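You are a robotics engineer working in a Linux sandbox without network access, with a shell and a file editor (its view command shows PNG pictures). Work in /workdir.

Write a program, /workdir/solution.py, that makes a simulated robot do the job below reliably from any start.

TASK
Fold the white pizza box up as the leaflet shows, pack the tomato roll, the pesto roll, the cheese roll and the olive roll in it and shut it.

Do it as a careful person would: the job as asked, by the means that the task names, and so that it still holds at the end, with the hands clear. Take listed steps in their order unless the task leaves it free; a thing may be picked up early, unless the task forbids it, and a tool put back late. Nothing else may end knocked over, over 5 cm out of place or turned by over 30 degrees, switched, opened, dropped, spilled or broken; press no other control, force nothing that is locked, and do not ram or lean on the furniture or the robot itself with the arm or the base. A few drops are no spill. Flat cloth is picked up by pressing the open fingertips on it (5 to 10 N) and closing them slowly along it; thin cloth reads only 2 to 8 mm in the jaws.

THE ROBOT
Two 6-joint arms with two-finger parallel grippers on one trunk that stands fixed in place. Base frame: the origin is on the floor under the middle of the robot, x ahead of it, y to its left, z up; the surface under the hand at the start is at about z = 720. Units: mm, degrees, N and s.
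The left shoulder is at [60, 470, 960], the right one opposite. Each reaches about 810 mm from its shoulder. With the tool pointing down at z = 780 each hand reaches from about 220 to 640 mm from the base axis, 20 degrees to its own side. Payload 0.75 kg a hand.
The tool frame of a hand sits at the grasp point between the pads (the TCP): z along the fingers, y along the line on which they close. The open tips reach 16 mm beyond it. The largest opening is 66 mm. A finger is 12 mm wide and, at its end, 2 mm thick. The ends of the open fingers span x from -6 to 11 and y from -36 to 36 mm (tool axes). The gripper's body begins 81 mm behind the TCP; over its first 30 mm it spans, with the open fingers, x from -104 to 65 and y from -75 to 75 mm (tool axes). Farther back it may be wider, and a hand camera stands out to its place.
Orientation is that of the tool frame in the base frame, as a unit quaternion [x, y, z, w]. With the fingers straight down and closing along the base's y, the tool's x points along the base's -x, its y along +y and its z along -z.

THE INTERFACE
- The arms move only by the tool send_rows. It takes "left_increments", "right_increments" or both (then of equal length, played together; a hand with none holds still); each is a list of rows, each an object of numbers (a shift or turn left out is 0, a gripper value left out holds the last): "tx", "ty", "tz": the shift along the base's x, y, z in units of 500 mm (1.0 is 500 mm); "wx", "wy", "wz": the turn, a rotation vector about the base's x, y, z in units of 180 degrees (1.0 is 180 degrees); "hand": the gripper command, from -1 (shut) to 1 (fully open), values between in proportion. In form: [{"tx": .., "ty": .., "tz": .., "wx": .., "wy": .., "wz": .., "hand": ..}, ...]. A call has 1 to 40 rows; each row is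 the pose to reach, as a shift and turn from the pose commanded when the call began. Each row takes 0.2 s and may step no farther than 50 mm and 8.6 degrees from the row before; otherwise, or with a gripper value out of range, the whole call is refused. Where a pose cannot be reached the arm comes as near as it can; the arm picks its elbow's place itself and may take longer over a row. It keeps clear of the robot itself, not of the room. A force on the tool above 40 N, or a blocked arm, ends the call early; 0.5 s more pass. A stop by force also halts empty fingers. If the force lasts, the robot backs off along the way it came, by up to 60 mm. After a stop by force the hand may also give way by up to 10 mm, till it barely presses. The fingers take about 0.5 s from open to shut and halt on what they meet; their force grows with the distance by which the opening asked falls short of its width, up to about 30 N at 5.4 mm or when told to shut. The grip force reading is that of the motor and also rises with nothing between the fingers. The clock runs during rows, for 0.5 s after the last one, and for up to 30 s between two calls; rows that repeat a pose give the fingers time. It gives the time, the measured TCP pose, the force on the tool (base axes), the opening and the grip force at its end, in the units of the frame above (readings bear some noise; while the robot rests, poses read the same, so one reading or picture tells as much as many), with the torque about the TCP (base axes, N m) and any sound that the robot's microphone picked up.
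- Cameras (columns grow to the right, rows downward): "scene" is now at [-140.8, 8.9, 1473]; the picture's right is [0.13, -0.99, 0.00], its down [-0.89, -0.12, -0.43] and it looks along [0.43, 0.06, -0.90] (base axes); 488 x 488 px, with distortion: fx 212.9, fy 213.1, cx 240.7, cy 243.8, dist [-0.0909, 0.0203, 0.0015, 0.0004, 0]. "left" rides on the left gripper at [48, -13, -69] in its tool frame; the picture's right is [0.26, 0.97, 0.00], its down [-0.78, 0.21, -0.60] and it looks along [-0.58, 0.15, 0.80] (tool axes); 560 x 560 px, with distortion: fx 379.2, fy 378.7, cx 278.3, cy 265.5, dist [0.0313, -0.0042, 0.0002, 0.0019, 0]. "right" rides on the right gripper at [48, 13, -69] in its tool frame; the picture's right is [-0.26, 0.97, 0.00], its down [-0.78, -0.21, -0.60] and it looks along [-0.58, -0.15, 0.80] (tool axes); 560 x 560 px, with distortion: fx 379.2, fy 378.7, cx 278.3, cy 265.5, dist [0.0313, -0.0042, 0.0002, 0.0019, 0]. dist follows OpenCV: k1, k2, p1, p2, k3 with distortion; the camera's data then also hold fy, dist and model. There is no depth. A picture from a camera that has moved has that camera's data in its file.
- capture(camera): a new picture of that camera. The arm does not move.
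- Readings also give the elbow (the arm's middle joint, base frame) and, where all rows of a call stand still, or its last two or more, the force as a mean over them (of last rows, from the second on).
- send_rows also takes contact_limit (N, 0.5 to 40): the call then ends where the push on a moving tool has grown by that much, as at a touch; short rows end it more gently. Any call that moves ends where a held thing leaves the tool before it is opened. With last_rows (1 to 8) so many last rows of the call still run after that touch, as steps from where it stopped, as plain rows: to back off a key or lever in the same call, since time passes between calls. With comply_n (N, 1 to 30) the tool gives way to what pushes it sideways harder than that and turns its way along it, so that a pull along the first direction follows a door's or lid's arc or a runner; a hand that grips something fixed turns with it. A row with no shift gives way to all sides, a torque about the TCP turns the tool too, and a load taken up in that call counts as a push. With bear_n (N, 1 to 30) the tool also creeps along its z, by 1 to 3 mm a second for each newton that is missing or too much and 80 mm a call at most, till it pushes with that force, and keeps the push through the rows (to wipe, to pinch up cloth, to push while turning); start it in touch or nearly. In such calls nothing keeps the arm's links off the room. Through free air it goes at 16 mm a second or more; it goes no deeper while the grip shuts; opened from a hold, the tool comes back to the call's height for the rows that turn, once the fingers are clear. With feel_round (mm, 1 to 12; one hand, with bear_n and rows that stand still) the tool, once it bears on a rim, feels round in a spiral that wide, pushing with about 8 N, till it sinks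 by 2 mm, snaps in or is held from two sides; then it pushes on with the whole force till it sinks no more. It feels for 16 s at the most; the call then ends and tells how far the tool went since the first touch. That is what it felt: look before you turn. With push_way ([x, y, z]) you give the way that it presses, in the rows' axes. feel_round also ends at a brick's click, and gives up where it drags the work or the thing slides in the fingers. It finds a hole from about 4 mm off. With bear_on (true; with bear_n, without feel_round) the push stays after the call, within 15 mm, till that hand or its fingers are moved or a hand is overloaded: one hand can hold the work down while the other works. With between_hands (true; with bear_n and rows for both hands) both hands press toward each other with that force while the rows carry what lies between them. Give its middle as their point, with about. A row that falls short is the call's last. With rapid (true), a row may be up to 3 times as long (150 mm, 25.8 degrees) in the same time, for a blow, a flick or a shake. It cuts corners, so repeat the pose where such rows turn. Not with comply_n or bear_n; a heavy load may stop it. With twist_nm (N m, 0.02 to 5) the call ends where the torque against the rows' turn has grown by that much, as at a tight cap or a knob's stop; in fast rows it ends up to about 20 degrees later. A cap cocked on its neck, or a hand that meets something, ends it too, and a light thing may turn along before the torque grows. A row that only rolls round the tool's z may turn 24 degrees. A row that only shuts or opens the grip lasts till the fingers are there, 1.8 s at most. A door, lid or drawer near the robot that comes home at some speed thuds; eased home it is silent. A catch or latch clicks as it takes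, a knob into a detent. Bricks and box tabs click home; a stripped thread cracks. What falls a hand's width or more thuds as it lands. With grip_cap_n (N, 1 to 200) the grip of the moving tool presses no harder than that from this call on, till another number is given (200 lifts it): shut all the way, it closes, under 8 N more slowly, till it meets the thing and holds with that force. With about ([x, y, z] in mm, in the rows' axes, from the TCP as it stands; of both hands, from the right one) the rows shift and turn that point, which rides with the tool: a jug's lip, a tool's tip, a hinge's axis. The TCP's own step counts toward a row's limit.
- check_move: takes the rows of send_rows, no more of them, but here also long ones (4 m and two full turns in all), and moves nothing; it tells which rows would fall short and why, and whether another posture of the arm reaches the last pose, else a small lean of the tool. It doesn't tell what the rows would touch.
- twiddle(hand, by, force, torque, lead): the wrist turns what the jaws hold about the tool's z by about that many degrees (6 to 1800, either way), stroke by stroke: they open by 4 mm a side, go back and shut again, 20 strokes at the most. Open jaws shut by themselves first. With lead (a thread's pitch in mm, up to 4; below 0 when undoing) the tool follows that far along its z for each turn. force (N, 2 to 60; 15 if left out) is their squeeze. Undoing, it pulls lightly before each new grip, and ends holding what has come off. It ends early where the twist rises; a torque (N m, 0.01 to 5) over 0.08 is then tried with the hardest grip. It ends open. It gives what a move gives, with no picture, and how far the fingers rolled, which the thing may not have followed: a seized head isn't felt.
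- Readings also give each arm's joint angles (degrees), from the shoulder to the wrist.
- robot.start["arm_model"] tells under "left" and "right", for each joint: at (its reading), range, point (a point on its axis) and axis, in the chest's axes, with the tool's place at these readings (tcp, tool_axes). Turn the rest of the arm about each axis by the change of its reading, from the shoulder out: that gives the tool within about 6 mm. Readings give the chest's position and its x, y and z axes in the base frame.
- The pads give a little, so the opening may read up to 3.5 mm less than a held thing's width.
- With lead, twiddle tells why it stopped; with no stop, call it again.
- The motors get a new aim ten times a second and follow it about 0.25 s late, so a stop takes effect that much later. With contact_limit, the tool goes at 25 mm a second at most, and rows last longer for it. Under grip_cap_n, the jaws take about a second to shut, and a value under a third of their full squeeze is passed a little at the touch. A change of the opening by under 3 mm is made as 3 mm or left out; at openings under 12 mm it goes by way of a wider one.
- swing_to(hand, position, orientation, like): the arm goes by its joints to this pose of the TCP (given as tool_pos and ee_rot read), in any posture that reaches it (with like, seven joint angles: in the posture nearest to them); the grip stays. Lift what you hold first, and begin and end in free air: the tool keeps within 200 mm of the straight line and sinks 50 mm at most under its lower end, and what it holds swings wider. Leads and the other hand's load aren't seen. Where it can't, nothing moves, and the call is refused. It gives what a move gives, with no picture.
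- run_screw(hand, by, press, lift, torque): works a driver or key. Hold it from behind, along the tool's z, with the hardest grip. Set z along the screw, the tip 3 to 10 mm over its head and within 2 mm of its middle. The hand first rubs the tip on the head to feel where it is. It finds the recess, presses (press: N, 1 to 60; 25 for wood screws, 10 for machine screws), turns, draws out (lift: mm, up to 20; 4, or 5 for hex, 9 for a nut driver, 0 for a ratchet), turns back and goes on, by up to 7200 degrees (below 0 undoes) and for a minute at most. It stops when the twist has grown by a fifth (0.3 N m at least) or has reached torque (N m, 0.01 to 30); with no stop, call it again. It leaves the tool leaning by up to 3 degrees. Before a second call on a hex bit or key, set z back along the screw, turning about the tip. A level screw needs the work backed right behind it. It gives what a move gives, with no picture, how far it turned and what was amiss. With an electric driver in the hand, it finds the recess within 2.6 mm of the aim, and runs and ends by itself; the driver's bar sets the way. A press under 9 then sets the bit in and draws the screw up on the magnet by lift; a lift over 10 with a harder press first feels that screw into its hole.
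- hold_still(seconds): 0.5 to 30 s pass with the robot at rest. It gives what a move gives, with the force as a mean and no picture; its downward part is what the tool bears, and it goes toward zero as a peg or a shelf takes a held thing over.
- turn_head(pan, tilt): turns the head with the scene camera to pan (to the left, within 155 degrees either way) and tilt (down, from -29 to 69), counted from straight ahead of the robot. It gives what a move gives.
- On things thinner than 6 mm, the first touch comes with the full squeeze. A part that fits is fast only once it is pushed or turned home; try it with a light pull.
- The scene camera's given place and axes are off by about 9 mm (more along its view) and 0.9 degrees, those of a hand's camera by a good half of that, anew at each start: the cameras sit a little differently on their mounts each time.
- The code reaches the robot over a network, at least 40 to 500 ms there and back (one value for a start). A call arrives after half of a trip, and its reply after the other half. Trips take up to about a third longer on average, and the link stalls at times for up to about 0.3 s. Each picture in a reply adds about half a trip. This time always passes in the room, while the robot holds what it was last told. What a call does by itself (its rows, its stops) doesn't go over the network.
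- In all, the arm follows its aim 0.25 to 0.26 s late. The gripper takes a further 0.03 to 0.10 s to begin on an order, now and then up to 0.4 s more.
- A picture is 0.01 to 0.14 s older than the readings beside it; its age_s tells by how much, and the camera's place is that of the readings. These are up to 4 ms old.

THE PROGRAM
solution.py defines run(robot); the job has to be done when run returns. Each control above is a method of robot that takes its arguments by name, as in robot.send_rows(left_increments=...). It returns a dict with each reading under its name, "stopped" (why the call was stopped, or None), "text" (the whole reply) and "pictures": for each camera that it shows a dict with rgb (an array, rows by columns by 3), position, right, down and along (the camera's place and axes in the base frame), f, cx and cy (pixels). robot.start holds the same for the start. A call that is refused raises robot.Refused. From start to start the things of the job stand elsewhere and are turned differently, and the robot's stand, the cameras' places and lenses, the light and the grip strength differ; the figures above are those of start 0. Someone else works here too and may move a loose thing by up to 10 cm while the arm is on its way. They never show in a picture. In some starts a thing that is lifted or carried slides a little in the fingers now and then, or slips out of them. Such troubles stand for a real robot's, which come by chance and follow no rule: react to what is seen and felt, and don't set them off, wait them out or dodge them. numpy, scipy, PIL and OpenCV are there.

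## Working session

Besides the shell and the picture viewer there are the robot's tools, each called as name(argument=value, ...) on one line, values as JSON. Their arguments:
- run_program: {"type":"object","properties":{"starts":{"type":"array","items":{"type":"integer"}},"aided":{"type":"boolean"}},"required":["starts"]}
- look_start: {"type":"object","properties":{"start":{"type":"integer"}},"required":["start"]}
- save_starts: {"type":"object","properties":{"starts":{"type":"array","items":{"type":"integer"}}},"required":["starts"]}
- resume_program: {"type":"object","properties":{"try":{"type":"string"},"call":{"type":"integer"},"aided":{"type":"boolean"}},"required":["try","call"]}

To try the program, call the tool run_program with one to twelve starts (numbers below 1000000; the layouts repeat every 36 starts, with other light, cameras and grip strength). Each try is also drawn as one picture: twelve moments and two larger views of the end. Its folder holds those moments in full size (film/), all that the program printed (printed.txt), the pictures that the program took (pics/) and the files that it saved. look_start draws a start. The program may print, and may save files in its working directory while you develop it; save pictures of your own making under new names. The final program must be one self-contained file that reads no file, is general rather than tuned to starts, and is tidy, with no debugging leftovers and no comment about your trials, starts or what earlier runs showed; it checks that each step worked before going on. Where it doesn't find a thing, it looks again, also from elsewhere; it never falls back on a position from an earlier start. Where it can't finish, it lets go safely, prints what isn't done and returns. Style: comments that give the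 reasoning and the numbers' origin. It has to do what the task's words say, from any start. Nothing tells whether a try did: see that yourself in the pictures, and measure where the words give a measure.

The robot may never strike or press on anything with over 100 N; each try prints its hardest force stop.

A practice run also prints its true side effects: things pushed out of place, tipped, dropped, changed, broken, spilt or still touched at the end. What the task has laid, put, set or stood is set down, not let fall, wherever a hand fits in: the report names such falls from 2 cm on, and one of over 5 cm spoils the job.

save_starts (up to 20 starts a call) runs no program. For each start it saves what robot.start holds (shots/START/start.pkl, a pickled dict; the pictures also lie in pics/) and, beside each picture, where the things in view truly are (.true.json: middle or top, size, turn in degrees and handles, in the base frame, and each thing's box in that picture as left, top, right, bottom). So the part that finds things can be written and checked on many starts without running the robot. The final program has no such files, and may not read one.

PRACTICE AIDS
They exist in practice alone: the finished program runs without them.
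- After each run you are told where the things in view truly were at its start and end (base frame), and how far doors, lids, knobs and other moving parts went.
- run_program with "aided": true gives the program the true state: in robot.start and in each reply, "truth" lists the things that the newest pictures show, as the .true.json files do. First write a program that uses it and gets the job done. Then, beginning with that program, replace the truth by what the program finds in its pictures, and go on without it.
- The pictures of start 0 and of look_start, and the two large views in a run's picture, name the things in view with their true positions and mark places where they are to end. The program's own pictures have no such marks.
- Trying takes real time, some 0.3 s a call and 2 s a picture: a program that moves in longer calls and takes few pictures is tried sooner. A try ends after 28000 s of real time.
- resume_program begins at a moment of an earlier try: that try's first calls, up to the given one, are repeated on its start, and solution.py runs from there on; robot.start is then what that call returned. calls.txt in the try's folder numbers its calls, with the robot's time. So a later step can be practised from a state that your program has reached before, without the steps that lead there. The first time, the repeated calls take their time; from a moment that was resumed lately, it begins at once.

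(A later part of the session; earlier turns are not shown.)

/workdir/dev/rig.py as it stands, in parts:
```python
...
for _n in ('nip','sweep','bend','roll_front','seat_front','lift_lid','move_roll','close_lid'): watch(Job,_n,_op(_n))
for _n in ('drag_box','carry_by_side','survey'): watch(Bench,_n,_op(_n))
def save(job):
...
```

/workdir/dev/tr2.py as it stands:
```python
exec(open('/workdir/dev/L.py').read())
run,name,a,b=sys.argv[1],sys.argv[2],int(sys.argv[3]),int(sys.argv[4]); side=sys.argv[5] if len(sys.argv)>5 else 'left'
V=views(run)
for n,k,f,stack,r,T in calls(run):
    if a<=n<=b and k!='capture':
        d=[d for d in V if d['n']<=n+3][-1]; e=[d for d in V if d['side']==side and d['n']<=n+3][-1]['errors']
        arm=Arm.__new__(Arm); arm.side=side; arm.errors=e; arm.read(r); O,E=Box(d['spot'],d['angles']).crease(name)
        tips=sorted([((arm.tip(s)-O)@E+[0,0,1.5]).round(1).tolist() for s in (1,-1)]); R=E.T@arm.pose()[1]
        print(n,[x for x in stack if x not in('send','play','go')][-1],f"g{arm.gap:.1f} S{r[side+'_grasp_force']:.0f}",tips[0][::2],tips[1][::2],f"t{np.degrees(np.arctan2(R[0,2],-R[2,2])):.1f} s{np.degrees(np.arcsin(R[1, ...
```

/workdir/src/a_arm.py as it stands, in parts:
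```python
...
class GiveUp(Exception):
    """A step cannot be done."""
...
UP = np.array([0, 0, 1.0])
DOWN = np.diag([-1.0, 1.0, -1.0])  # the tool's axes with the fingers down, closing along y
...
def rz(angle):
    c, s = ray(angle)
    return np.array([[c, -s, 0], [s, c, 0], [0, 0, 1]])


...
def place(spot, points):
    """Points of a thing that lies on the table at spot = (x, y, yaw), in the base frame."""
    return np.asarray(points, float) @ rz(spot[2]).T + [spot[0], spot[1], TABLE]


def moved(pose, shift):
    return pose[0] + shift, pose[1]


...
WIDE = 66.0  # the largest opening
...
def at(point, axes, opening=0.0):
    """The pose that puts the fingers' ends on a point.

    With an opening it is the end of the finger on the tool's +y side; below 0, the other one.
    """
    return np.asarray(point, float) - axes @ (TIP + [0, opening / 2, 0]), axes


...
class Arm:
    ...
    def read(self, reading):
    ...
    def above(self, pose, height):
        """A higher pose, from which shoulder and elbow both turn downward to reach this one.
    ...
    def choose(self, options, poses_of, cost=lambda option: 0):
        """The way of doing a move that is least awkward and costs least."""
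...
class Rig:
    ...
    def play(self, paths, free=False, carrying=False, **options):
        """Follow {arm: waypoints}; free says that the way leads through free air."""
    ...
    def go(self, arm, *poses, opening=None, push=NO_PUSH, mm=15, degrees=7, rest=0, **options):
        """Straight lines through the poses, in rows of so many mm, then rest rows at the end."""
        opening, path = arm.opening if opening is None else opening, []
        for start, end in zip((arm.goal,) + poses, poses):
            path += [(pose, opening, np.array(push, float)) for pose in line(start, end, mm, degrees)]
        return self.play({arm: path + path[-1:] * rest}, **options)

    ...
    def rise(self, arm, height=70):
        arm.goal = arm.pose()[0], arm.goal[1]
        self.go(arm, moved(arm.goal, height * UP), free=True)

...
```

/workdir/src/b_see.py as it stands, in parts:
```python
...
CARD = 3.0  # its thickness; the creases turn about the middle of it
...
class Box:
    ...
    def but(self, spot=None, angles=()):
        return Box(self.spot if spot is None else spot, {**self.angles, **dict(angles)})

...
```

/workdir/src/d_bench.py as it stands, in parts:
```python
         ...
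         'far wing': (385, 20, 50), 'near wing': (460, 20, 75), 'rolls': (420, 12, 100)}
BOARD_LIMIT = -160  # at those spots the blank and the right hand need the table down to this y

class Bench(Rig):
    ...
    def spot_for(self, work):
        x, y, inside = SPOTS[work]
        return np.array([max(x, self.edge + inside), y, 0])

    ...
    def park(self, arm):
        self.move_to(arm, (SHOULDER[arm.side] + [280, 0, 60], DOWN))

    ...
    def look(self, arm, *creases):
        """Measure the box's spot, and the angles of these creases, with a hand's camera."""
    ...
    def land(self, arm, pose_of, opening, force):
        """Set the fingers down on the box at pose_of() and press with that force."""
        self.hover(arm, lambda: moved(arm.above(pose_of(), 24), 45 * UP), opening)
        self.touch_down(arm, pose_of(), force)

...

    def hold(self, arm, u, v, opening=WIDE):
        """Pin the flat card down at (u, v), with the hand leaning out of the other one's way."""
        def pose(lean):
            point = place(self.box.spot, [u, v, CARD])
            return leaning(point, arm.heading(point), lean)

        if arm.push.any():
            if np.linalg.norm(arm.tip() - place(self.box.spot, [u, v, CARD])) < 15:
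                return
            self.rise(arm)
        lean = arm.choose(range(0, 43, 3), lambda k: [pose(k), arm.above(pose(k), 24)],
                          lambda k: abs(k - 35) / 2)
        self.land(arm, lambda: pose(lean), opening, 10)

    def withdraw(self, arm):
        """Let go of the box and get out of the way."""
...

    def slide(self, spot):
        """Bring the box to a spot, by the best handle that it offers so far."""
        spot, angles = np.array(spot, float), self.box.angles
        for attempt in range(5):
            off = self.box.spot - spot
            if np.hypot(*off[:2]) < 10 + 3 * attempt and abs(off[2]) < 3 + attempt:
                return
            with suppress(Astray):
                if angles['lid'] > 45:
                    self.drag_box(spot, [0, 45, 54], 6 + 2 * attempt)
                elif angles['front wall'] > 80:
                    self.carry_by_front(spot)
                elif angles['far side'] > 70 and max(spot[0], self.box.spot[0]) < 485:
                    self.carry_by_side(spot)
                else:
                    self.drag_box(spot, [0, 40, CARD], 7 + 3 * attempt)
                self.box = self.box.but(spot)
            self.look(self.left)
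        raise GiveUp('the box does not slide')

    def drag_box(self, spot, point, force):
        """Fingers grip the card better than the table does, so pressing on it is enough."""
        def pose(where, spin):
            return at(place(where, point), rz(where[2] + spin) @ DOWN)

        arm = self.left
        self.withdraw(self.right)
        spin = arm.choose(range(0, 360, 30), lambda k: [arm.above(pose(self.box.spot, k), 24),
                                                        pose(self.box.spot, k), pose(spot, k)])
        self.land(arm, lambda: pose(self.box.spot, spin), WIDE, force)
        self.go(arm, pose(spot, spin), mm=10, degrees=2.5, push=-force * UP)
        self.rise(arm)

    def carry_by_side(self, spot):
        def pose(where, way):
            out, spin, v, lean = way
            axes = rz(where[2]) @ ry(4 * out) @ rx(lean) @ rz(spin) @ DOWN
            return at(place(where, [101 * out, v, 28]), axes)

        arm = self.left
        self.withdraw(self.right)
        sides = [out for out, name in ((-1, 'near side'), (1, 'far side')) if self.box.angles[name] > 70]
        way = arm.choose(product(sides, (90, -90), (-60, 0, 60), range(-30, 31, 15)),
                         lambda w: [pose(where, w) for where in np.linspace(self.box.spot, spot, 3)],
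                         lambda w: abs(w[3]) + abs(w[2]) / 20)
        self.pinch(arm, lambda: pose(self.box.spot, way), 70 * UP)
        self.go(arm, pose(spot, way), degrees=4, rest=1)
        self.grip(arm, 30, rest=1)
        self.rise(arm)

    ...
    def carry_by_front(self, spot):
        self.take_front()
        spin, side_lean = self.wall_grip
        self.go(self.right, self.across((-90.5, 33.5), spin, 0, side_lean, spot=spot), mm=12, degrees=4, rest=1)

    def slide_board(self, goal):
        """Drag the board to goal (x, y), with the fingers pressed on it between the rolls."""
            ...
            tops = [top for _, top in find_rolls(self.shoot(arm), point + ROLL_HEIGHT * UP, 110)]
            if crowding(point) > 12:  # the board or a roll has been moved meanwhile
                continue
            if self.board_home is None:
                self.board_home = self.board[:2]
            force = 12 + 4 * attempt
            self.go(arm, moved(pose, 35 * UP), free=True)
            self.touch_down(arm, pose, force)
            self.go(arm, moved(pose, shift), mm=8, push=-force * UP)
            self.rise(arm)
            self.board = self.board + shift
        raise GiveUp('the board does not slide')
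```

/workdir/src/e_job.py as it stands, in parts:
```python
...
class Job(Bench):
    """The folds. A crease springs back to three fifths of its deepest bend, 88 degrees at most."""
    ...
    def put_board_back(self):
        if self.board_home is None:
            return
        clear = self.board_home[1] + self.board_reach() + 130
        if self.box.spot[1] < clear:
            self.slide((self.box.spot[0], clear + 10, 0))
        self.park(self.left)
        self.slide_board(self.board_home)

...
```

View /workdir/runs/062_start127/film.png

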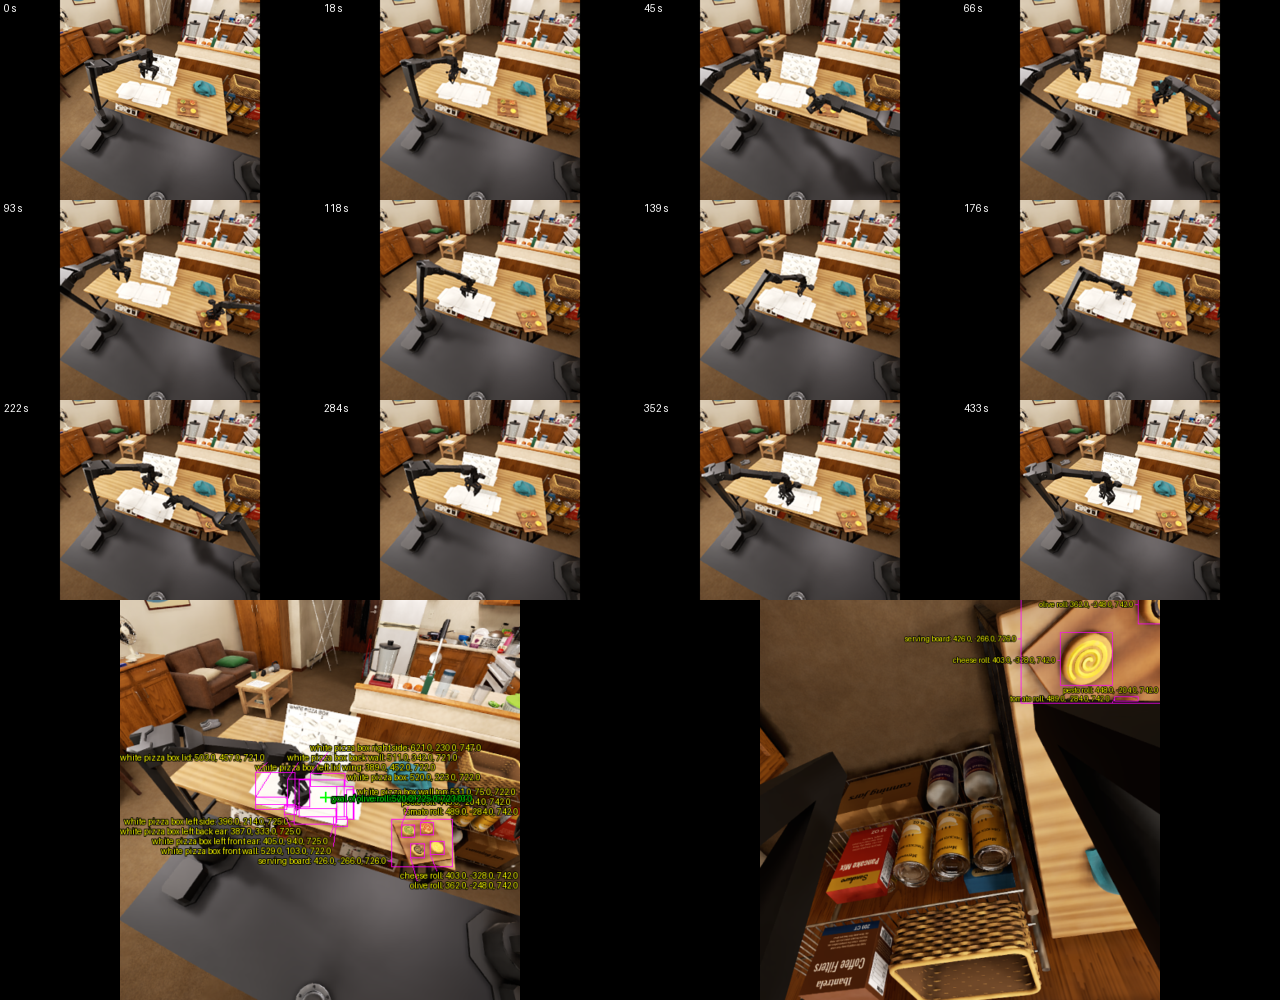

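```bash
cd /workdir && python3 dev/tr2.py 062:127 'far side' 86 131; python3 dev/tr2.py 062:127 'near side' 163 176;  python3 dev/tr2.py 062:127 'near side' 244 258
```

```text
86 travel g65.9 S0 [-2.6, 72.4] [63.3, 72.3] t-0.1 s0.2 [-21.   8.   2.] 0.0 [417.0, 265.0]
88 touch_down g65.9 S0 [-1.1, 27.1] [64.8, 27.1] t-0.0 s0.1 [ 2. -1.  4.] 0.0 [417.0, 265.0]
89 touch_down g65.9 S0 [-3.7, 10.9] [62.2, 11.0] t0.1 s0.1 [ 5. -3.  5.] 0.0 [417.0, 265.0]
90 touch_down g65.9 S0 [-4.9, 3.8] [61.0, 4.0] t0.1 s0.1 [ 5. -3.  6.] 0.0 [417.0, 265.0]
91 touch_down g65.1 S0 [-4.9, 3.6] [60.2, 3.9] t0.3 s-0.1 [ 4. -2. 17.] 0.0 [417.0, 265.0]
92 nip g65.0 S0 [-3.8, 7.6] [60.8, 0.8] t-6.0 s0.3 [-21.   9.  17.] 0.0 [417.0, 265.0]
93 nip g65.7 S0 [-4.5, 3.4] [61.1, 1.2] t-1.9 s0.0 [18. -7. 19.] 0.0 [417.0, 265.0]
94 nip g55.6 S9 [-4.7, 3.3] [50.9, 1.4] t-2.0 s0.2 [14. -4. 17.] 0.3 [417.0, 265.0]
95 nip g45.1 S0 [-6.2, 4.1] [36.5, 18.6] t18.7 s0.7 [10. -6. 19.] 0.0 [414.0, 265.0]
96 nip g44.5 S0 [-5.7, 4.3] [28.1, 33.3] t40.6 s-0.3 [ 1.  3. 18.] 0.0 [415.0, 264.0]
97 wait g44.4 S0 [-5.7, 4.3] [28.0, 33.2] t40.6 s-0.3 [ 2.  3. 19.] 0.0 [415.0, 264.0]
98 nip g56.0 S0 [-2.0, 7.8] [39.4, 45.6] t42.4 s-0.1 [-1. -1. -4.] 0.0 [416.0, 264.0]
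99 nip g56.0 S0 [-6.1, 71.2] [35.9, 108.3] t41.5 s0.4 [-1.  1. -8.] 0.0 [416.0, 264.0]
100 travel g65.9 S0 [-145.7, 194.7] [-120.2, 194.5] t-4.4 s1.6 [ 3. -2. -6.] 0.0 [416.0, 264.0]
102 travel g65.9 S0 [-0.9, 73.5] [65.0, 74.1] t0.5 s-0.0 [-21.   9.   1.] 0.0 [416.0, 264.0]
104 touch_down g65.9 S0 [-3.4, 24.9] [62.5, 24.3] t-0.5 s0.4 [-19.   9.   4.] 0.0 [416.0, 264.0]
105 touch_down g65.9 S0 [-3.8, 9.3] [62.1, 9.7] t0.3 s-0.0 [ 6. -2.  5.] 0.0 [416.0, 264.0]
106 touch_down g65.9 S0 [-4.8, 3.7] [61.1, 4.1] t0.3 s-0.0 [ 9. -4.  8.] 0.0 [416.0, 264.0]
107 touch_down g65.4 S0 [-4.8, 3.5] [60.6, 3.7] t0.3 s0.0 [16. -6. 17.] 0.0 [416.0, 264.0]
108 nip g65.1 S0 [-4.2, 7.0] [60.6, 0.8] t-5.5 s0.1 [-20.   9.  17.] 0.0 [416.0, 264.0]
109 nip g65.8 S0 [-4.3, 3.5] [61.4, 1.3] t-1.9 s-0.1 [17. -7. 19.] 0.0 [416.0, 264.0]
110 nip g55.9 S8 [-4.4, 3.5] [51.5, 1.7] t-1.8 s0.1 [19. -7. 17.] 0.4 [416.0, 264.0]
111 nip g45.8 S0 [-4.8, 4.0] [38.5, 18.9] t19.0 s0.8 [ 9. -6. 22.] 2.9 [415.0, 264.0]
112 nip g44.7 S0 [-4.4, 4.4] [29.4, 33.7] t40.8 s-0.5 [ 2.  1. 20.] 2.9 [417.0, 263.0]
113 wait g44.7 S0 [-4.4, 4.5] [29.3, 33.8] t40.9 s-0.6 [ 2.  2. 18.] 2.9 [417.0, 263.0]
114 nip g57.0 S0 [-3.0, 5.8] [39.1, 44.2] t42.3 s-0.2 [-5.  2. -6.] 2.9 [418.0, 262.0]
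115 nip g57.0 S0 [-3.6, 74.7] [38.6, 113.0] t42.2 s-0.1 [ 8. -6. -9.] 2.9 [418.0, 262.0]
116 travel g65.9 S0 [-147.1, 191.4] [-121.3, 191.4] t-4.3 s1.9 [ -1.   0. -10.] 2.9 [418.0, 262.0]
118 travel g65.9 S0 [0.1, 71.3] [66.0, 71.8] t0.4 s-0.0 [-21.  10.   2.] 2.9 [418.0, 262.0]
120 touch_down g65.9 S0 [0.0, 28.2] [65.9, 28.6] t0.4 s-0.1 [-7.  4.  5.] 2.9 [418.0, 262.0]
121 touch_down g65.9 S0 [-3.0, 10.2] [62.9, 10.1] t-0.0 s0.1 [ 6. -2.  5.] 2.9 [418.0, 262.0]
122 touch_down g65.9 S0 [-4.8, 3.9] [61.1, 4.0] t0.1 s0.1 [ 6. -3.  4.] 2.9 [418.0, 262.0]
123 touch_down g65.0 S0 [-4.7, 3.6] [60.3, 4.0] t0.4 s-0.1 [ 4. -2. 16.] 2.9 [418.0, 262.0]
124 nip g65.0 S0 [-4.3, 7.4] [60.4, 0.9] t-5.7 s0.2 [-20.   8.  18.] 2.9 [418.0, 263.0]
125 nip g65.7 S0 [-5.0, 3.5] [60.6, 1.3] t-1.9 s0.0 [20. -7. 18.] 2.9 [418.0, 263.0]
126 nip g56.4 S8 [-5.2, 3.6] [51.2, 1.8] t-1.8 s0.1 [ 6. -0. 19.] 3.3 [418.0, 263.0]
127 nip g55.0 S11 [-6.1, 4.1] [45.7, 22.4] t19.4 s0.3 [12. -5. 18.] 27.2 [417.0, 262.0]
128 nip g44.9 S0 [-3.3, 4.4] [30.6, 33.9] t41.1 s-0.7 [ 9. -1. 15.] 16.0 [414.0, 263.0]
129 wait g44.9 S0 [-3.4, 4.3] [30.5, 33.8] t41.1 s-0.7 [ 9. -2. 13.] 16.0 [414.0, 263.0]
130 nip g56.7 S0 [-4.5, 6.1] [37.3, 44.3] t42.4 s-0.2 [-3.  2. -4.] 16.0 [414.0, 263.0]
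131 nip g56.7 S0 [-5.2, 74.0] [36.9, 112.1] t42.1 s-0.2 [ 6. -4. -9.] 16.0 [414.0, 263.0]
163 travel g65.7 S0 [-14.1, 71.0] [51.6, 71.2] t0.1 s-0.0 [-3.  3.  6.] 0.0 [497.0, 224.0]
165 touch_down g65.7 S0 [-14.9, 27.9] [50.8, 28.1] t0.1 s0.1 [-2.  4.  6.] 0.0 [497.0, 224.0]
166 touch_down g65.7 S0 [-10.6, 10.0] [55.1, 9.8] t-0.2 s-0.1 [-4.  3.  6.] 0.0 [497.0, 224.0]
167 touch_down g65.5 S0 [-8.8, 3.9] [56.7, 3.6] t-0.2 s-0.1 [-5.  3.  8.] 0.0 [497.0, 224.0]
168 touch_down g65.9 S0 [-8.8, 3.6] [57.0, 3.3] t-0.3 s0.2 [-9.  9. 15.] 0.0 [497.0, 224.0]
169 nip g65.0 S0 [-7.4, 7.1] [57.3, 0.7] t-5.7 s-0.1 [-9.  8. 20.] 0.0 [497.0, 224.0]
170 nip g65.4 S0 [-7.8, 3.6] [57.6, 1.4] t-2.0 s0.1 [11. -8. 18.] 0.0 [497.0, 224.0]
171 nip g57.8 S8 [-8.2, 3.7] [49.6, 1.8] t-1.8 s-0.2 [ 9. -4. 21.] 0.2 [497.0, 224.0]
172 nip g50.3 S0 [-8.3, 3.7] [39.3, 20.0] t18.9 s0.1 [14. -9. 18.] 0.0 [498.0, 223.0]
173 nip g48.9 S0 [-9.2, 4.3] [28.1, 35.9] t40.2 s0.1 [ 21. -10.  20.] 0.0 [498.0, 223.0]
174 wait g48.9 S0 [-9.4, 4.4] [27.9, 36.0] t40.2 s0.1 [ 21. -11.  21.] 0.0 [498.0, 223.0]
175 nip g60.8 S0 [-8.6, 5.2] [36.8, 45.7] t41.7 s0.1 [-19.  10.  -9.] 0.0 [500.0, 222.0]
176 nip g60.8 S0 [-5.9, 73.2] [39.0, 114.2] t42.4 s-0.3 [-1.  1. -7.] 0.0 [500.0, 222.0]
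244 travel g65.9 S0 [-13.7, 72.2] [52.2, 72.3] t0.1 s-0.1 [-1.  1.  5.] 4.6 [511.0, 223.0]
246 touch_down g65.9 S0 [-14.4, 28.9] [51.5, 28.9] t-0.0 s-0.0 [-2.  2.  5.] 4.6 [511.0, 223.0]
247 touch_down g65.9 S0 [-11.1, 10.7] [54.8, 10.6] t-0.0 s0.0 [-3.  4.  6.] 4.6 [511.0, 223.0]
248 touch_down g65.8 S0 [-8.7, 3.8] [57.1, 3.7] t-0.1 s0.0 [-4.  3.  8.] 4.6 [511.0, 223.0]
249 touch_down g65.9 S0 [-8.6, 3.5] [57.3, 3.1] t-0.4 s0.1 [-1.  0. 16.] 4.6 [511.0, 223.0]
250 nip g65.2 S0 [-7.5, 7.2] [57.3, 0.5] t-5.9 s-0.1 [-10.   9.  20.] 4.6 [511.0, 223.0]
251 nip g65.8 S0 [-8.1, 3.4] [57.6, 1.0] t-2.2 s0.1 [10. -8. 18.] 4.6 [511.0, 223.0]
252 nip g57.5 S9 [-9.0, 3.7] [48.4, 1.5] t-2.1 s0.0 [ 12. -11.  18.] 4.5 [512.0, 223.0]
253 nip g53.8 S10 [-9.8, 3.9] [41.1, 21.2] t18.8 s0.2 [ 19. -11.  19.] 24.9 [516.0, 223.0]
254 nip g46.3 S0 [-10.0, 4.4] [25.3, 34.4] t40.2 s0.5 [18. -8. 20.] 7.5 [519.0, 223.0]
255 wait g46.3 S0 [-10.1, 4.5] [25.1, 34.5] t40.5 s0.4 [20. -9. 19.] 7.5 [519.0, 223.0]
256 nip g57.8 S0 [-8.3, 5.3] [34.7, 44.0] t42.0 s0.3 [-21.  12.  -9.] 7.5 [520.0, 223.0]
257 nip g57.8 S0 [-6.3, 73.6] [36.5, 112.6] t42.3 s-0.1 [ 1. -1. -7.] 7.5 [520.0, 223.0]
258 travel g65.8 S0 [104.3, 192.6] [146.4, 192.5] t3.6 s-3.0 [-11.   9.   0.] 7.5 [520.0, 223.0]
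```

```bash
cd /workdir && python3 dev/tr2.py 062:111 'floor' 40 60;python3 dev/tr2.py 062:111 'floor' 84 93; sed -n 13,17p dev/fold.py; sed -n 12,30p dev/new.py
```

```text
40 travel g66.0 S0 [-145.5, 190.7] [-127.2, 190.6] t-5.0 s1.4 [1. 2. 4.] ? [356.0, 199.0]
41 travel g66.0 S0 [10.5, 72.8] [10.6, 73.0] t-0.2 s0.1 [-14.   2.   4.] ? [356.0, 199.0]
43 touch_down g66.0 S0 [10.0, 28.0] [10.3, 27.8] t0.1 s0.2 [ 4. -1.  5.] ? [356.0, 199.0]
44 touch_down g66.0 S0 [3.4, 9.5] [3.7, 9.2] t0.1 s0.3 [4. 1. 5.] ? [356.0, 199.0]
45 touch_down g66.0 S0 [-0.0, 2.9] [0.3, 2.6] t0.1 s0.3 [ 5. -1.  6.] ? [356.0, 199.0]
46 touch_down g65.8 S0 [-0.2, 2.4] [-0.0, 2.5] t0.1 s0.1 [ 2.  0. 11.] ? [356.0, 199.0]
47 drag_box g64.7 S0 [-3.1, 2.7] [-2.3, 2.7] t0.1 s-0.0 [  8. -13.  13.] ? [373.0, 255.0]
48 rise g66.0 S0 [-3.6, 72.9] [-3.3, 73.0] t0.1 s0.1 [ -1.   2. -10.] ? [373.0, 257.0]
49 travel g66.0 S0 [-149.8, 193.0] [-114.9, 193.0] t-4.3 s2.6 [11. -7. -2.] ? [373.0, 257.0]
51 travel g66.0 S0 [-117.2, 193.2] [-106.6, 193.2] t-4.9 s0.8 [13. -3. -3.] ? [373.0, 257.0]
52 travel g66.0 S0 [12.3, 72.0] [12.3, 72.0] t0.1 s0.0 [-12.   1.   4.] ? [373.0, 257.0]
54 touch_down g66.0 S0 [11.7, 27.1] [12.0, 26.9] t-0.3 s0.2 [4. 0. 5.] ? [373.0, 257.0]
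55 touch_down g66.0 S0 [3.8, 10.4] [4.2, 10.0] t-0.2 s0.3 [ 4. -0.  7.] ? [373.0, 257.0]
56 touch_down g66.0 S0 [0.3, 3.4] [0.9, 3.0] t-0.2 s0.3 [4. 0. 6.] ? [373.0, 257.0]
57 touch_down g65.7 S0 [0.5, 2.8] [1.0, 2.7] t0.1 s0.1 [13. -1. 16.] ? [373.0, 257.0]
58 drag_box g65.4 S0 [-5.4, 2.7] [-4.3, 2.7] t-0.5 s0.0 [-13.   1.  15.] ? [374.0, 264.0]
59 rise g66.0 S0 [-3.5, 72.3] [-3.4, 72.3] t0.1 s0.1 [-1.  2. -9.] ? [374.0, 264.0]
60 travel g66.0 S0 [-149.6, 192.4] [-114.4, 192.2] t-4.3 s2.5 [12. -8. -4.] ? [374.0, 264.0]
84 travel g66.0 S0 [-129.3, 192.7] [-116.3, 192.8] t-5.1 s1.0 [ 8. -2. -6.] ? [389.0, 267.0]
85 travel g66.0 S0 [12.7, 72.7] [13.0, 72.8] t0.0 s0.1 [-12.   0.   4.] ? [389.0, 267.0]
87 touch_down g66.0 S0 [12.4, 28.4] [12.7, 28.1] t-0.1 s0.2 [3. 0. 6.] ? [389.0, 267.0]
88 touch_down g66.0 S0 [4.2, 10.9] [4.7, 10.6] t-0.1 s0.3 [5. 0. 6.] ? [389.0, 267.0]
89 touch_down g66.0 S0 [0.9, 4.0] [1.4, 3.6] t-0.1 s0.3 [5. 1. 5.] ? [389.0, 267.0]
90 touch_down g65.7 S0 [-0.1, 2.7] [0.7, 2.4] t0.1 s0.2 [14. -0. 20.] ? [389.0, 267.0]
91 drag_box g65.7 S0 [-11.8, 2.1] [-7.7, 2.6] t-1.4 s0.5 [-8.  2. 36.] ? [389.0, 267.0]
92 rise g66.0 S0 [-9.0, 71.4] [-8.9, 71.4] t0.2 s0.0 [ -0.   2. -10.] ? [389.0, 267.0]
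93 travel g66.0 S0 [-148.8, 194.8] [-113.7, 194.9] t-4.1 s2.6 [10. -8. -2.] ? [389.0, 267.0]
def drag(rig,a,pose,new,uv=(0,0)):
    R=min((rz(pose[2]+k)@DOWN for k in (0,90,180,270)),key=lambda R:abs(ik(a.h,*at(place(pose,[*uv,3]),R))[5]))
    p=place(pose,[*uv,3]); rig.travel(a,at(p+[0,0,80],R),opening=66); rig.go(a,at(p+[0,0,10],R),mm=15,free=True); rig.go(a,at(p,R),mm=3,push=(0,0,-4))
    R=rz(new[2]-pose[2])@R; p=place(new,[*uv,3])
    rig.go(a,at(p,R),mm=10,deg=3,push=(0,0,-4)); a.goal=a.pose(); rig.go(a,(a.goal[0]+[0,0,80],a.goal[1]),mm=12)
def land(rig,a,pose,opening,force):
    p,R=slant(a,pose,24); rig.travel(a,(p+[0,0,45],R),opening=opening); rig.go(a,(p,R),mm=15,free=True,grip_cap_n=200)
    rig.go(a,slant(a,pose,7),mm=8,free=True); rig.go(a,pose,mm=4); return rig.go(a,pose,push=(0,0,-force),rest=1)
def nip(rig,a,O,E,W,phi,note=print,spots=(0,),top=42,cap=10,force=13,bias=2.5,D=7,stops=(20,),dwell=2):
    edge=W*ray(phi)[0]+1.5*ray(phi)[1]; held=edge+D; g=min(66,held+7.5)
    first=lambda o:jaw(O,E,o,0,-D,CARD,g,-1)
    o=choose(a,[(s,v,0) for s in (1,-1) for v in spots],lambda o:[slant(a,first(o),24),first(o)]+[jaw(O,E,o,t,-D,CARD,held,-1) for t in np.linspace(0,top,8)],lambda o:spots.index(o[1]))
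    def tip(which): p,R=a.pose(); return (p+R@(TIP+[0,which*o[0]*a.gap/2,0])-O)@E
    down=np.array([0,0,-force]); press=down+E@[-bias,0,0]
    land(rig,a,first(o),g,force); note('land'); e,_,zi=tip(-1)
    rig.go(a,jaw(O,E,o,-6,e+g-.3,0,g,1),push=down,deg=3,rest=1); zo=tip(1)[2]; note('rock')
    t=float(np.clip(-np.degrees((zi-zo)/g),-4.5,-1))+.6
    rig.go(a,jaw(O,E,o,t,e,CARD,g,-1),push=down,deg=3); rig.go(a,jaw(O,E,o,t,e,CARD,held,-1),opening=held-8,grip_cap_n=cap,push=press,rest=3); note(f'close{t:.1f}')
    e=tip(-1)[0]; held=a.gap
    for t1 in (*stops,top):
        rig.play({a:[jaw(O,E,o,k,e,CARD,held,-1)+(held-9,press) for k in np.linspace(t,t1,int((t1-t)/3.5)+2)[1:]]}); t=t1; note(f't{t}')
    rig.robot.hold_still(seconds=dwell); held=a.gap; wide=min(66,held+12)
    rig.play({a:[jaw(O,E,o,top,e,CARD,g,-1)+(g,press*k) for g,k in zip(np.linspace(held,wide,5)[1:],(.5,.2,0,0))]},grip_cap_n=200)
    p,R=a.goal; rig.go(a,(p+[0,0,8],R),(p+[0,0,70],R),mm=12,free=True); note('done')
```

```bash
cd /workdir && ls runs | tr '\n' ' '; grep -l "nip(" dev/e*.py; grep -h "nip(" dev/e*.py dev/pipe.py | cut -c1-230; sed -n 18,43p dev/fold.py; sed -n 31,49p dev/new.py
```

```text
002_start1 004_start0 005_start0 006_start0 007_start0 008_start35 009_start35 010_start35 011_start35 012_start35 013_start35 014_start35 015_start35 016_start35 017_start35 018_start35 019_start35 020_start35 021_start35 022_start35 023_start35 024_start35 025_start35 026_start35 027_start35 028_start35 029_start35 030_start35 031_start35 032_start35 033_start35 034_start35 035_start35 036_start35 037_start35 038_start35 039_start35 040_start35 041_start35 042_start35 043_start35 044_start35 045_start35 046_start35 047_start35 048_start35 049_start35 050_start35 051_start35 052_start35 053_start35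 054_start35 055_start35 056_start35 057_start35 058_start35 059_start35 060_start35 061_start0 061_start26 062_start111 062_start127 062_start26 dev/e16.py
dev/e17.py
dev/e18.py
                nip(rig,L,O,E,51.2,phi,tracer(spy,L,part,O,E),spots,force=force)
            nip(rig,L,O,E,51.2,0,note,(30,),top=4,step=step,force=force)
                tr=tracer(spy,L,part,O,E); nip(rig,L,O,E,51.2,phi,lambda t:t[0] in 'ct' and tr(t),(0,-30),force=13,stops=(20,))
        tr=tracer(spy,L,part,O,E); nip(rig,L,O,E,51.2,phi,lambda t:t in ('t42','done') and tr(t),(0,-30),force=13,stops=(20,))
def st_nip(spy,rig,L,R):
        tr=tracer(spy,L,part,O,E); nip(rig,L,O,E,49.5,phi,lambda t:t in ('t36','done') and tr(t),(0,-15),force=13,stops=(20,),top=36,D=3.5)
def st_flapnip(spy,rig,L,R):
        tr=tracer(spy,L,part,O,E); nip(rig,L,O,E,41.5,phi,lambda t:t=='done' and tr(t),(0,-15),top=36)
def stroke(rig,a,O,E,W,phi,goal,note=print,spots=(0,),top=42):
    """One stroke of one hand on a flap: O on its crease, E's x points outward, W its width, phi its angle now."""
    edge=W*np.cos(np.radians(phi))+1.5*np.sin(np.radians(phi)); flat=phi<6
    D=2.5 if flat else min(61-edge,(W*np.sin(np.radians(goal-90-top))+1.5)/np.cos(np.radians(top))); g=W+D if flat else min(66,D+max(edge,0)+10)
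    def pose(t,e,z,g,tip=-1,o=None):
        s,v=o or pick; return at(O+E@[e,v,z],E@ry(-t)@rz(-90*s)@DOWN,TIP+[0,tip*s*g/2,0])
    pick=choose(a,[(s,v) for s in (1,-1) for v in spots],lambda o:[pose(-8,-D,75,g,o=o)]+[pose(t,-D,CARD,g,o=o) for t in range(-8,top+1,10)],lambda o:spots.index(o[1]))
    def anchor():
        p,R=a.pose(); return ((p+R@(TIP+[0,-pick[0]*a.gap/2,0])-O)@E)[0]
    press=E@[-BIAS,0,-13]; t0=-np.degrees(CARD/g) if flat else 0
    if flat:
        rig.travel(a,pose(-8,W+8,75,g,1),opening=g); rig.go(a,pose(-8,W+8,9,g,1),mm=15,free=True,grip_cap_n=200)
        rig.go(a,pose(-8,W+8,0,g,1),pose(-8,W-4,0,g,1),mm=3,push=(0,0,-4)); rig.go(a,pose(t0,W-4,0,g,1),deg=2,push=(0,0,-6))
    else:
        rig.travel(a,pose(0,-D,75,g),opening=g); rig.go(a,pose(0,-D,12,g),mm=15,free=True,grip_cap_n=200); rig.go(a,pose(0,-D,CARD,g),mm=3,push=(0,0,-6))
    e=anchor(); rig.go(a,pose(t0,e,CARD,g),push=press); note(f'set e{e:.0f}')
    rig.go(a,a.goal,opening=0,grip_cap_n=CAP,push=press,rest=3 if flat else 6); note(f'close e{anchor():.0f}'); t=t0
    for t1 in (12,27,top):
        e=anchor(); g=a.gap
        rig.go(a,*[pose(k,e,CARD,g) for k in np.linspace(t,t1,7)[1:]],push=press); t=t1; note(f't{t:.0f} e{anchor():.0f}')
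    for i in range(4):
        if abs(g-a.gap)<2: break
        g=a.gap; rig.go(a,pose(t,anchor(),CARD,g),push=press,rest=2); note(f'more e{anchor():.0f}')
    e=anchor(); g=a.gap; wide=min(66,max(g+12,D+W*.8+8))
    rows=[pose(t*(1-k),e,CARD,w)+(w,press*.3) for k in np.linspace(0,1,9)[1:] for w in [g+(wide-g)*min(1,2*k)]]
    rig.play({a:rows+[pose(0,e,z,wide)+(wide,np.zeros(3)) for z in (10,22,40,60,75)]},grip_cap_n=200); note('done')
def wrap(rig,a,O,E,W,phi,goal,note=print,spots=(0,),t0=-15,cap=9):
    hinge=np.array([0,CARD/2]); h=min(18,((hinge+W*ray(phi))[1]-1.5-4.5)/np.cos(np.radians(t0))); r=W-h
    def roll(o,f):
        m=np.radians(90+t0-f); g=h*np.tan(m)+CARD/np.cos(m)
        return jaw(O,E,o,t0,*(hinge+W*ray(f)+1.5*ray(f-90)-h*ray(90+t0)),g,1),g
    swing=lambda o,t:jaw(O,E,o,t,*(hinge+r*ray(90+t)),0,0)
    iron=lambda o,f,t,g:jaw(O,E,o,t,*(hinge+r*ray(f)+1.5*ray(f-90)),g,1)
    o=choose(a,[(s,v,0) for s in (1,-1) for v in spots],lambda o:[roll(o,phi)[0]]+[swing(o,t) for t in np.linspace(t0,42,6)]+[iron(o,goal,20,24)],lambda o:spots.index(o[1]))
    (p,R),g=roll(o,phi); print(f'h{h:.0f} g{g:.0f}',end=' ')
    rig.travel(a,(p+[0,0,65],R),opening=min(66,g+15)); rig.go(a,(p,R),mm=12,free=True,grip_cap_n=200); note('set')
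    rig.go(a,a.goal,opening=0,grip_cap_n=cap,rest=4); note('close')
    mid=(phi+90+t0)/2
    for f0,f1 in ((phi,mid),(mid,90+t0)): rig.go(a,*[roll(o,f)[0] for f in np.linspace(f0,f1,6)[1:]]); note('roll')
    rig.go(a,*[swing(o,t) for t in np.linspace(t0,42,12)],grip_cap_n=200); note('swing')
    rows=[iron(o,132,42,g)+(g,np.zeros(3)) for g in np.linspace(3,24,8)[1:]]
    rig.play({a:rows}); note('open')
    rig.go(a,*[iron(o,132+(goal-132)*k,42-22*k,24) for k in np.linspace(0,1,7)[1:]],rest=1); note('iron')
    rig.go(a,*[iron(o,goal+(100-goal)*k,20-20*k,24) for k in np.linspace(0,1,7)[1:]],iron(o,80,0,24)); rise(rig,a,60); note('done')
```

```bash
cd /workdir && for f in $(grep -l "close-" runs/*/printed.txt); do echo "## $f"; grep -E "close-|^[0-9]+ t[0-9]+ |done" $f | head -8 | cut -c1-170; done | head -120
```

```text
## runs/054_start35/printed.txt
298 close-2.5 0° g46.4 S9 [42.1, -0.5, 1.7] F[ 4.  8. 22.] [426.0, 75.0] 
299 t20 24° g45.2 S9 [38.7, -0.5, 19.1] F[10. 14. 24.] [426.0, 75.0] 
300 t36 40° g42.6 S8 [32.5, -0.7, 29.1] F[15. 16. 27.] [426.0, 75.0] 
303 done 18° g54.7 S0 [39.6, 0.8, 105.0] F[  1.   3. -10.] [426.0, 73.0] 
317 done g0 [0. 0. 0.] [425, 72, 721] y0 t0 LF20 IW92 FW89 WT87 LS89 RS89 LBE90 BW54 RBE90 LID2
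```

```bash
cd /workdir && python3 - <<'E'
B='src/d_bench.py'
s=open(B).read()
a=s.index('    def slide(self, spot):'); b=s.index('    def carry_by_side')
s=s[:a]+'''    def slide(self, spot):
        """Bring the box to a spot, by the best handle that it offers so far."""
        angles = self.box.angles
        for attempt in range(6):
            off = self.box.spot - spot
            askew = abs(off[2]) > 4 + attempt
            if np.hypot(*off[:2]) < 10 + 3 * attempt and not askew:
                return
            with suppress(Astray):
                if angles['lid'] > 45:
                    self.drag_box(spot, [0, 45, 54], 6 + attempt)
                elif angles['front wall'] > 80:
                    self.carry_by_front(spot)
                elif angles['far side'] > 70 and max(spot[0], self.box.spot[0]) < 485:
                    self.carry_by_side(spot)
                elif askew and (self.box.spot[:2] < TURNING_LIMIT).all():
                    self.turn_blank(spot)
                else:
                    # A blank that lies askew is only pulled in; pushed out, it could meet the leaflet.
                    near = np.minimum(self.box.spot[:2], np.subtract(TURNING_LIMIT, 20))
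                    self.drag_box(near if askew else spot, [0, 40, CARD], 8 + attempt)
            self.look(self.left)
        raise GiveUp('the box does not slide')

    def drag(self, arm, shift, force, mm):
        """Fingers grip better than the table does, so what they press on comes along."""
        pull = 0.4 * shift / max(np.linalg.norm(shift), 1)
        self.go(arm, moved(arm.goal, shift), mm=mm, push=force * (pull - UP))
        self.rise(arm)

    def drag_box(self, goal, point, force):
        def pose(spin):
            return at(place(self.box.spot, point), rz(self.box.spot[2] + spin) @ DOWN)

        def shift():
            return np.append(goal[:2] - self.box.spot[:2], 0)

        arm = self.left
        self.withdraw(self.right)
        spin = arm.choose(range(0, 360, 30), lambda k: [arm.above(pose(k), 24), pose(k), moved(pose(k), shift())])
        self.land(arm, lambda: pose(spin), WIDE, force)
        self.drag(arm, shift(), force, 10)
        self.box = self.box.but(self.box.spot + shift())

    def turn_blank(self, spot):
        """The fingers of one hand only spin on the card; it takes both, well apart, to turn it."""
        points = {self.right: [-60 * np.sign(self.box.spot[2]), -175, CARD], self.left: [0, 70, CARD]}
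        self.park(self.left)
        for arm, point in points.items():
            self.hold(arm, *point[:2], 30)
        way = np.linspace(self.box.spot, spot, 20)
        self.play({arm: [(moved(arm.goal, place(where, point) - place(way[0], point)), 30, arm.push)
                         for where in way] for arm, point in points.items()})
        self.box = self.box.but(spot)
        self.rise(self.left)
        self.withdraw(self.right)

'''+s[b:]
s=s.replace('''        self.go(arm, pose(spot, way), degrees=4, rest=1)
''','''        self.go(arm, pose(spot, way), degrees=4, rest=1)
        self.box = self.box.but(spot)
''')
s=s.replace('''mm=12, degrees=4, rest=1)
''','''mm=12, degrees=4, rest=1)
        self.box = self.box.but(spot)
''')
s=s.replace('''            self.go(arm, moved(pose, shift), mm=8, push=-force * UP)
            self.rise(arm)
''','''            self.drag(arm, shift, force, 8)
''')
s=s.replace('''BOARD_LIMIT = -160''','''TURNING_LIMIT = (435, 270)  # up to this x and y of the flat blank, the right hand reaches its front
BOARD_LIMIT = -160''')
open(B,'w').write(s)
s=open('src/e_job.py').read()
s=s.replace("self.slide((self.box.spot[0], clear + 10, 0))","self.slide(np.array([self.box.spot[0], clear + 10, self.box.spot[2]]))")
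open('src/e_job.py','w').write(s)
s=open('dev/rig.py').read()
s=s.replace("('drag_box','carry_by_side','survey')","('drag_box','carry_by_side','survey','turn_blank')")
open('dev/rig.py','w').write(s)
E
cat > dev/x1.py <<'E'

_steps=Job.steps
def to_far(self): self.look(self.left); self.slide(self.spot_for('start far side'))
Job.to_far=to_far
Job.steps=lambda self:(lambda s:s[:2]+(self.to_far,)+s[2:])(_steps(self))
E
dev/mk; seq 0 35 | xargs -P2 -I{} sh -c 'python3 dev/dry2.py {} | grep -E "FAILED|WARN" | sed "s/^/{} /"'
```

```text
3 FAILED 43 GiveUp('the right hand cannot reach [448.  80. 741.]') ['raise_sides:1307', 'fold:1174', 'slide:1041', 'g:1658', 'turn_blank:1076', 'play:383', 'send:335', 'command:255'] 
4    DRY WARN call 44 right {'limit1'} [ 53.  69.  39.   5.  47. -10.]
5  drag_box   DRY WARN call 53 right {'limit1'} [55. 69. 39. -0. 46.  0.]
7  drag_box   DRY WARN call 53 right {'limit1'} [54. 69. 39.  1. 46. -3.]
14  drag_box   DRY WARN call 53 right {'limit1'} [54. 69. 39.  2. 46. -3.]
15    DRY WARN call 44 right {'limit1'} [54. 73. 30.  2. 55. -4.]
26  surveyDRY WARN few views right 6
27    DRY WARN call 44 right {'limit1'} [55. 73. 30. -1. 55.  3.]
29  drag_box   DRY WARN call 53 right {'limit1'} [54. 69. 39.  2. 47. -4.]
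33  drag_box   DRY WARN call 53 right {'limit1'} [54. 73. 30.  1. 55. -3.]
```

```bash
cd /workdir && python3 - <<'E'
B='src/d_bench.py'
s=open(B).read()
s=s.replace('''    def hold(self, arm, u, v, opening=WIDE):
        """Pin the flat card down at (u, v), with the hand leaning out of the other one's way."""
''','''    def hold(self, arm, u, v, opening=WIDE, shift=0):
        """Pin the flat card down at (u, v), with the hand leaning out of the other one's way."""
''')
s=s.replace('''lambda k: [pose(k), arm.above(pose(k), 24)],''','''lambda k: [arm.above(pose(k), 24), pose(k), moved(pose(k), shift)],''')
s=s.replace('''        points = {self.right: [-60 * np.sign(self.box.spot[2]), -175, CARD], self.left: [0, 70, CARD]}
''','''        points = {self.right: [np.clip(-2 * self.box.spot[2], -60, 30), -175, CARD], self.left: [0, 70, CARD]}
''')
s=s.replace('''            self.hold(arm, *point[:2], 30)
''','''            self.hold(arm, *point[:2], 30, place(spot, point) - place(self.box.spot, point))
''')
open(B,'w').write(s)
E
dev/mk; seq 0 35 | xargs -P2 -I{} sh -c 'python3 dev/dry2.py {} | grep -E "FAILED|WARN" | sed "s/^/{} /"'; X=x1 dev/mk to_far
```

```text
26  surveyDRY WARN few views right 6
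```

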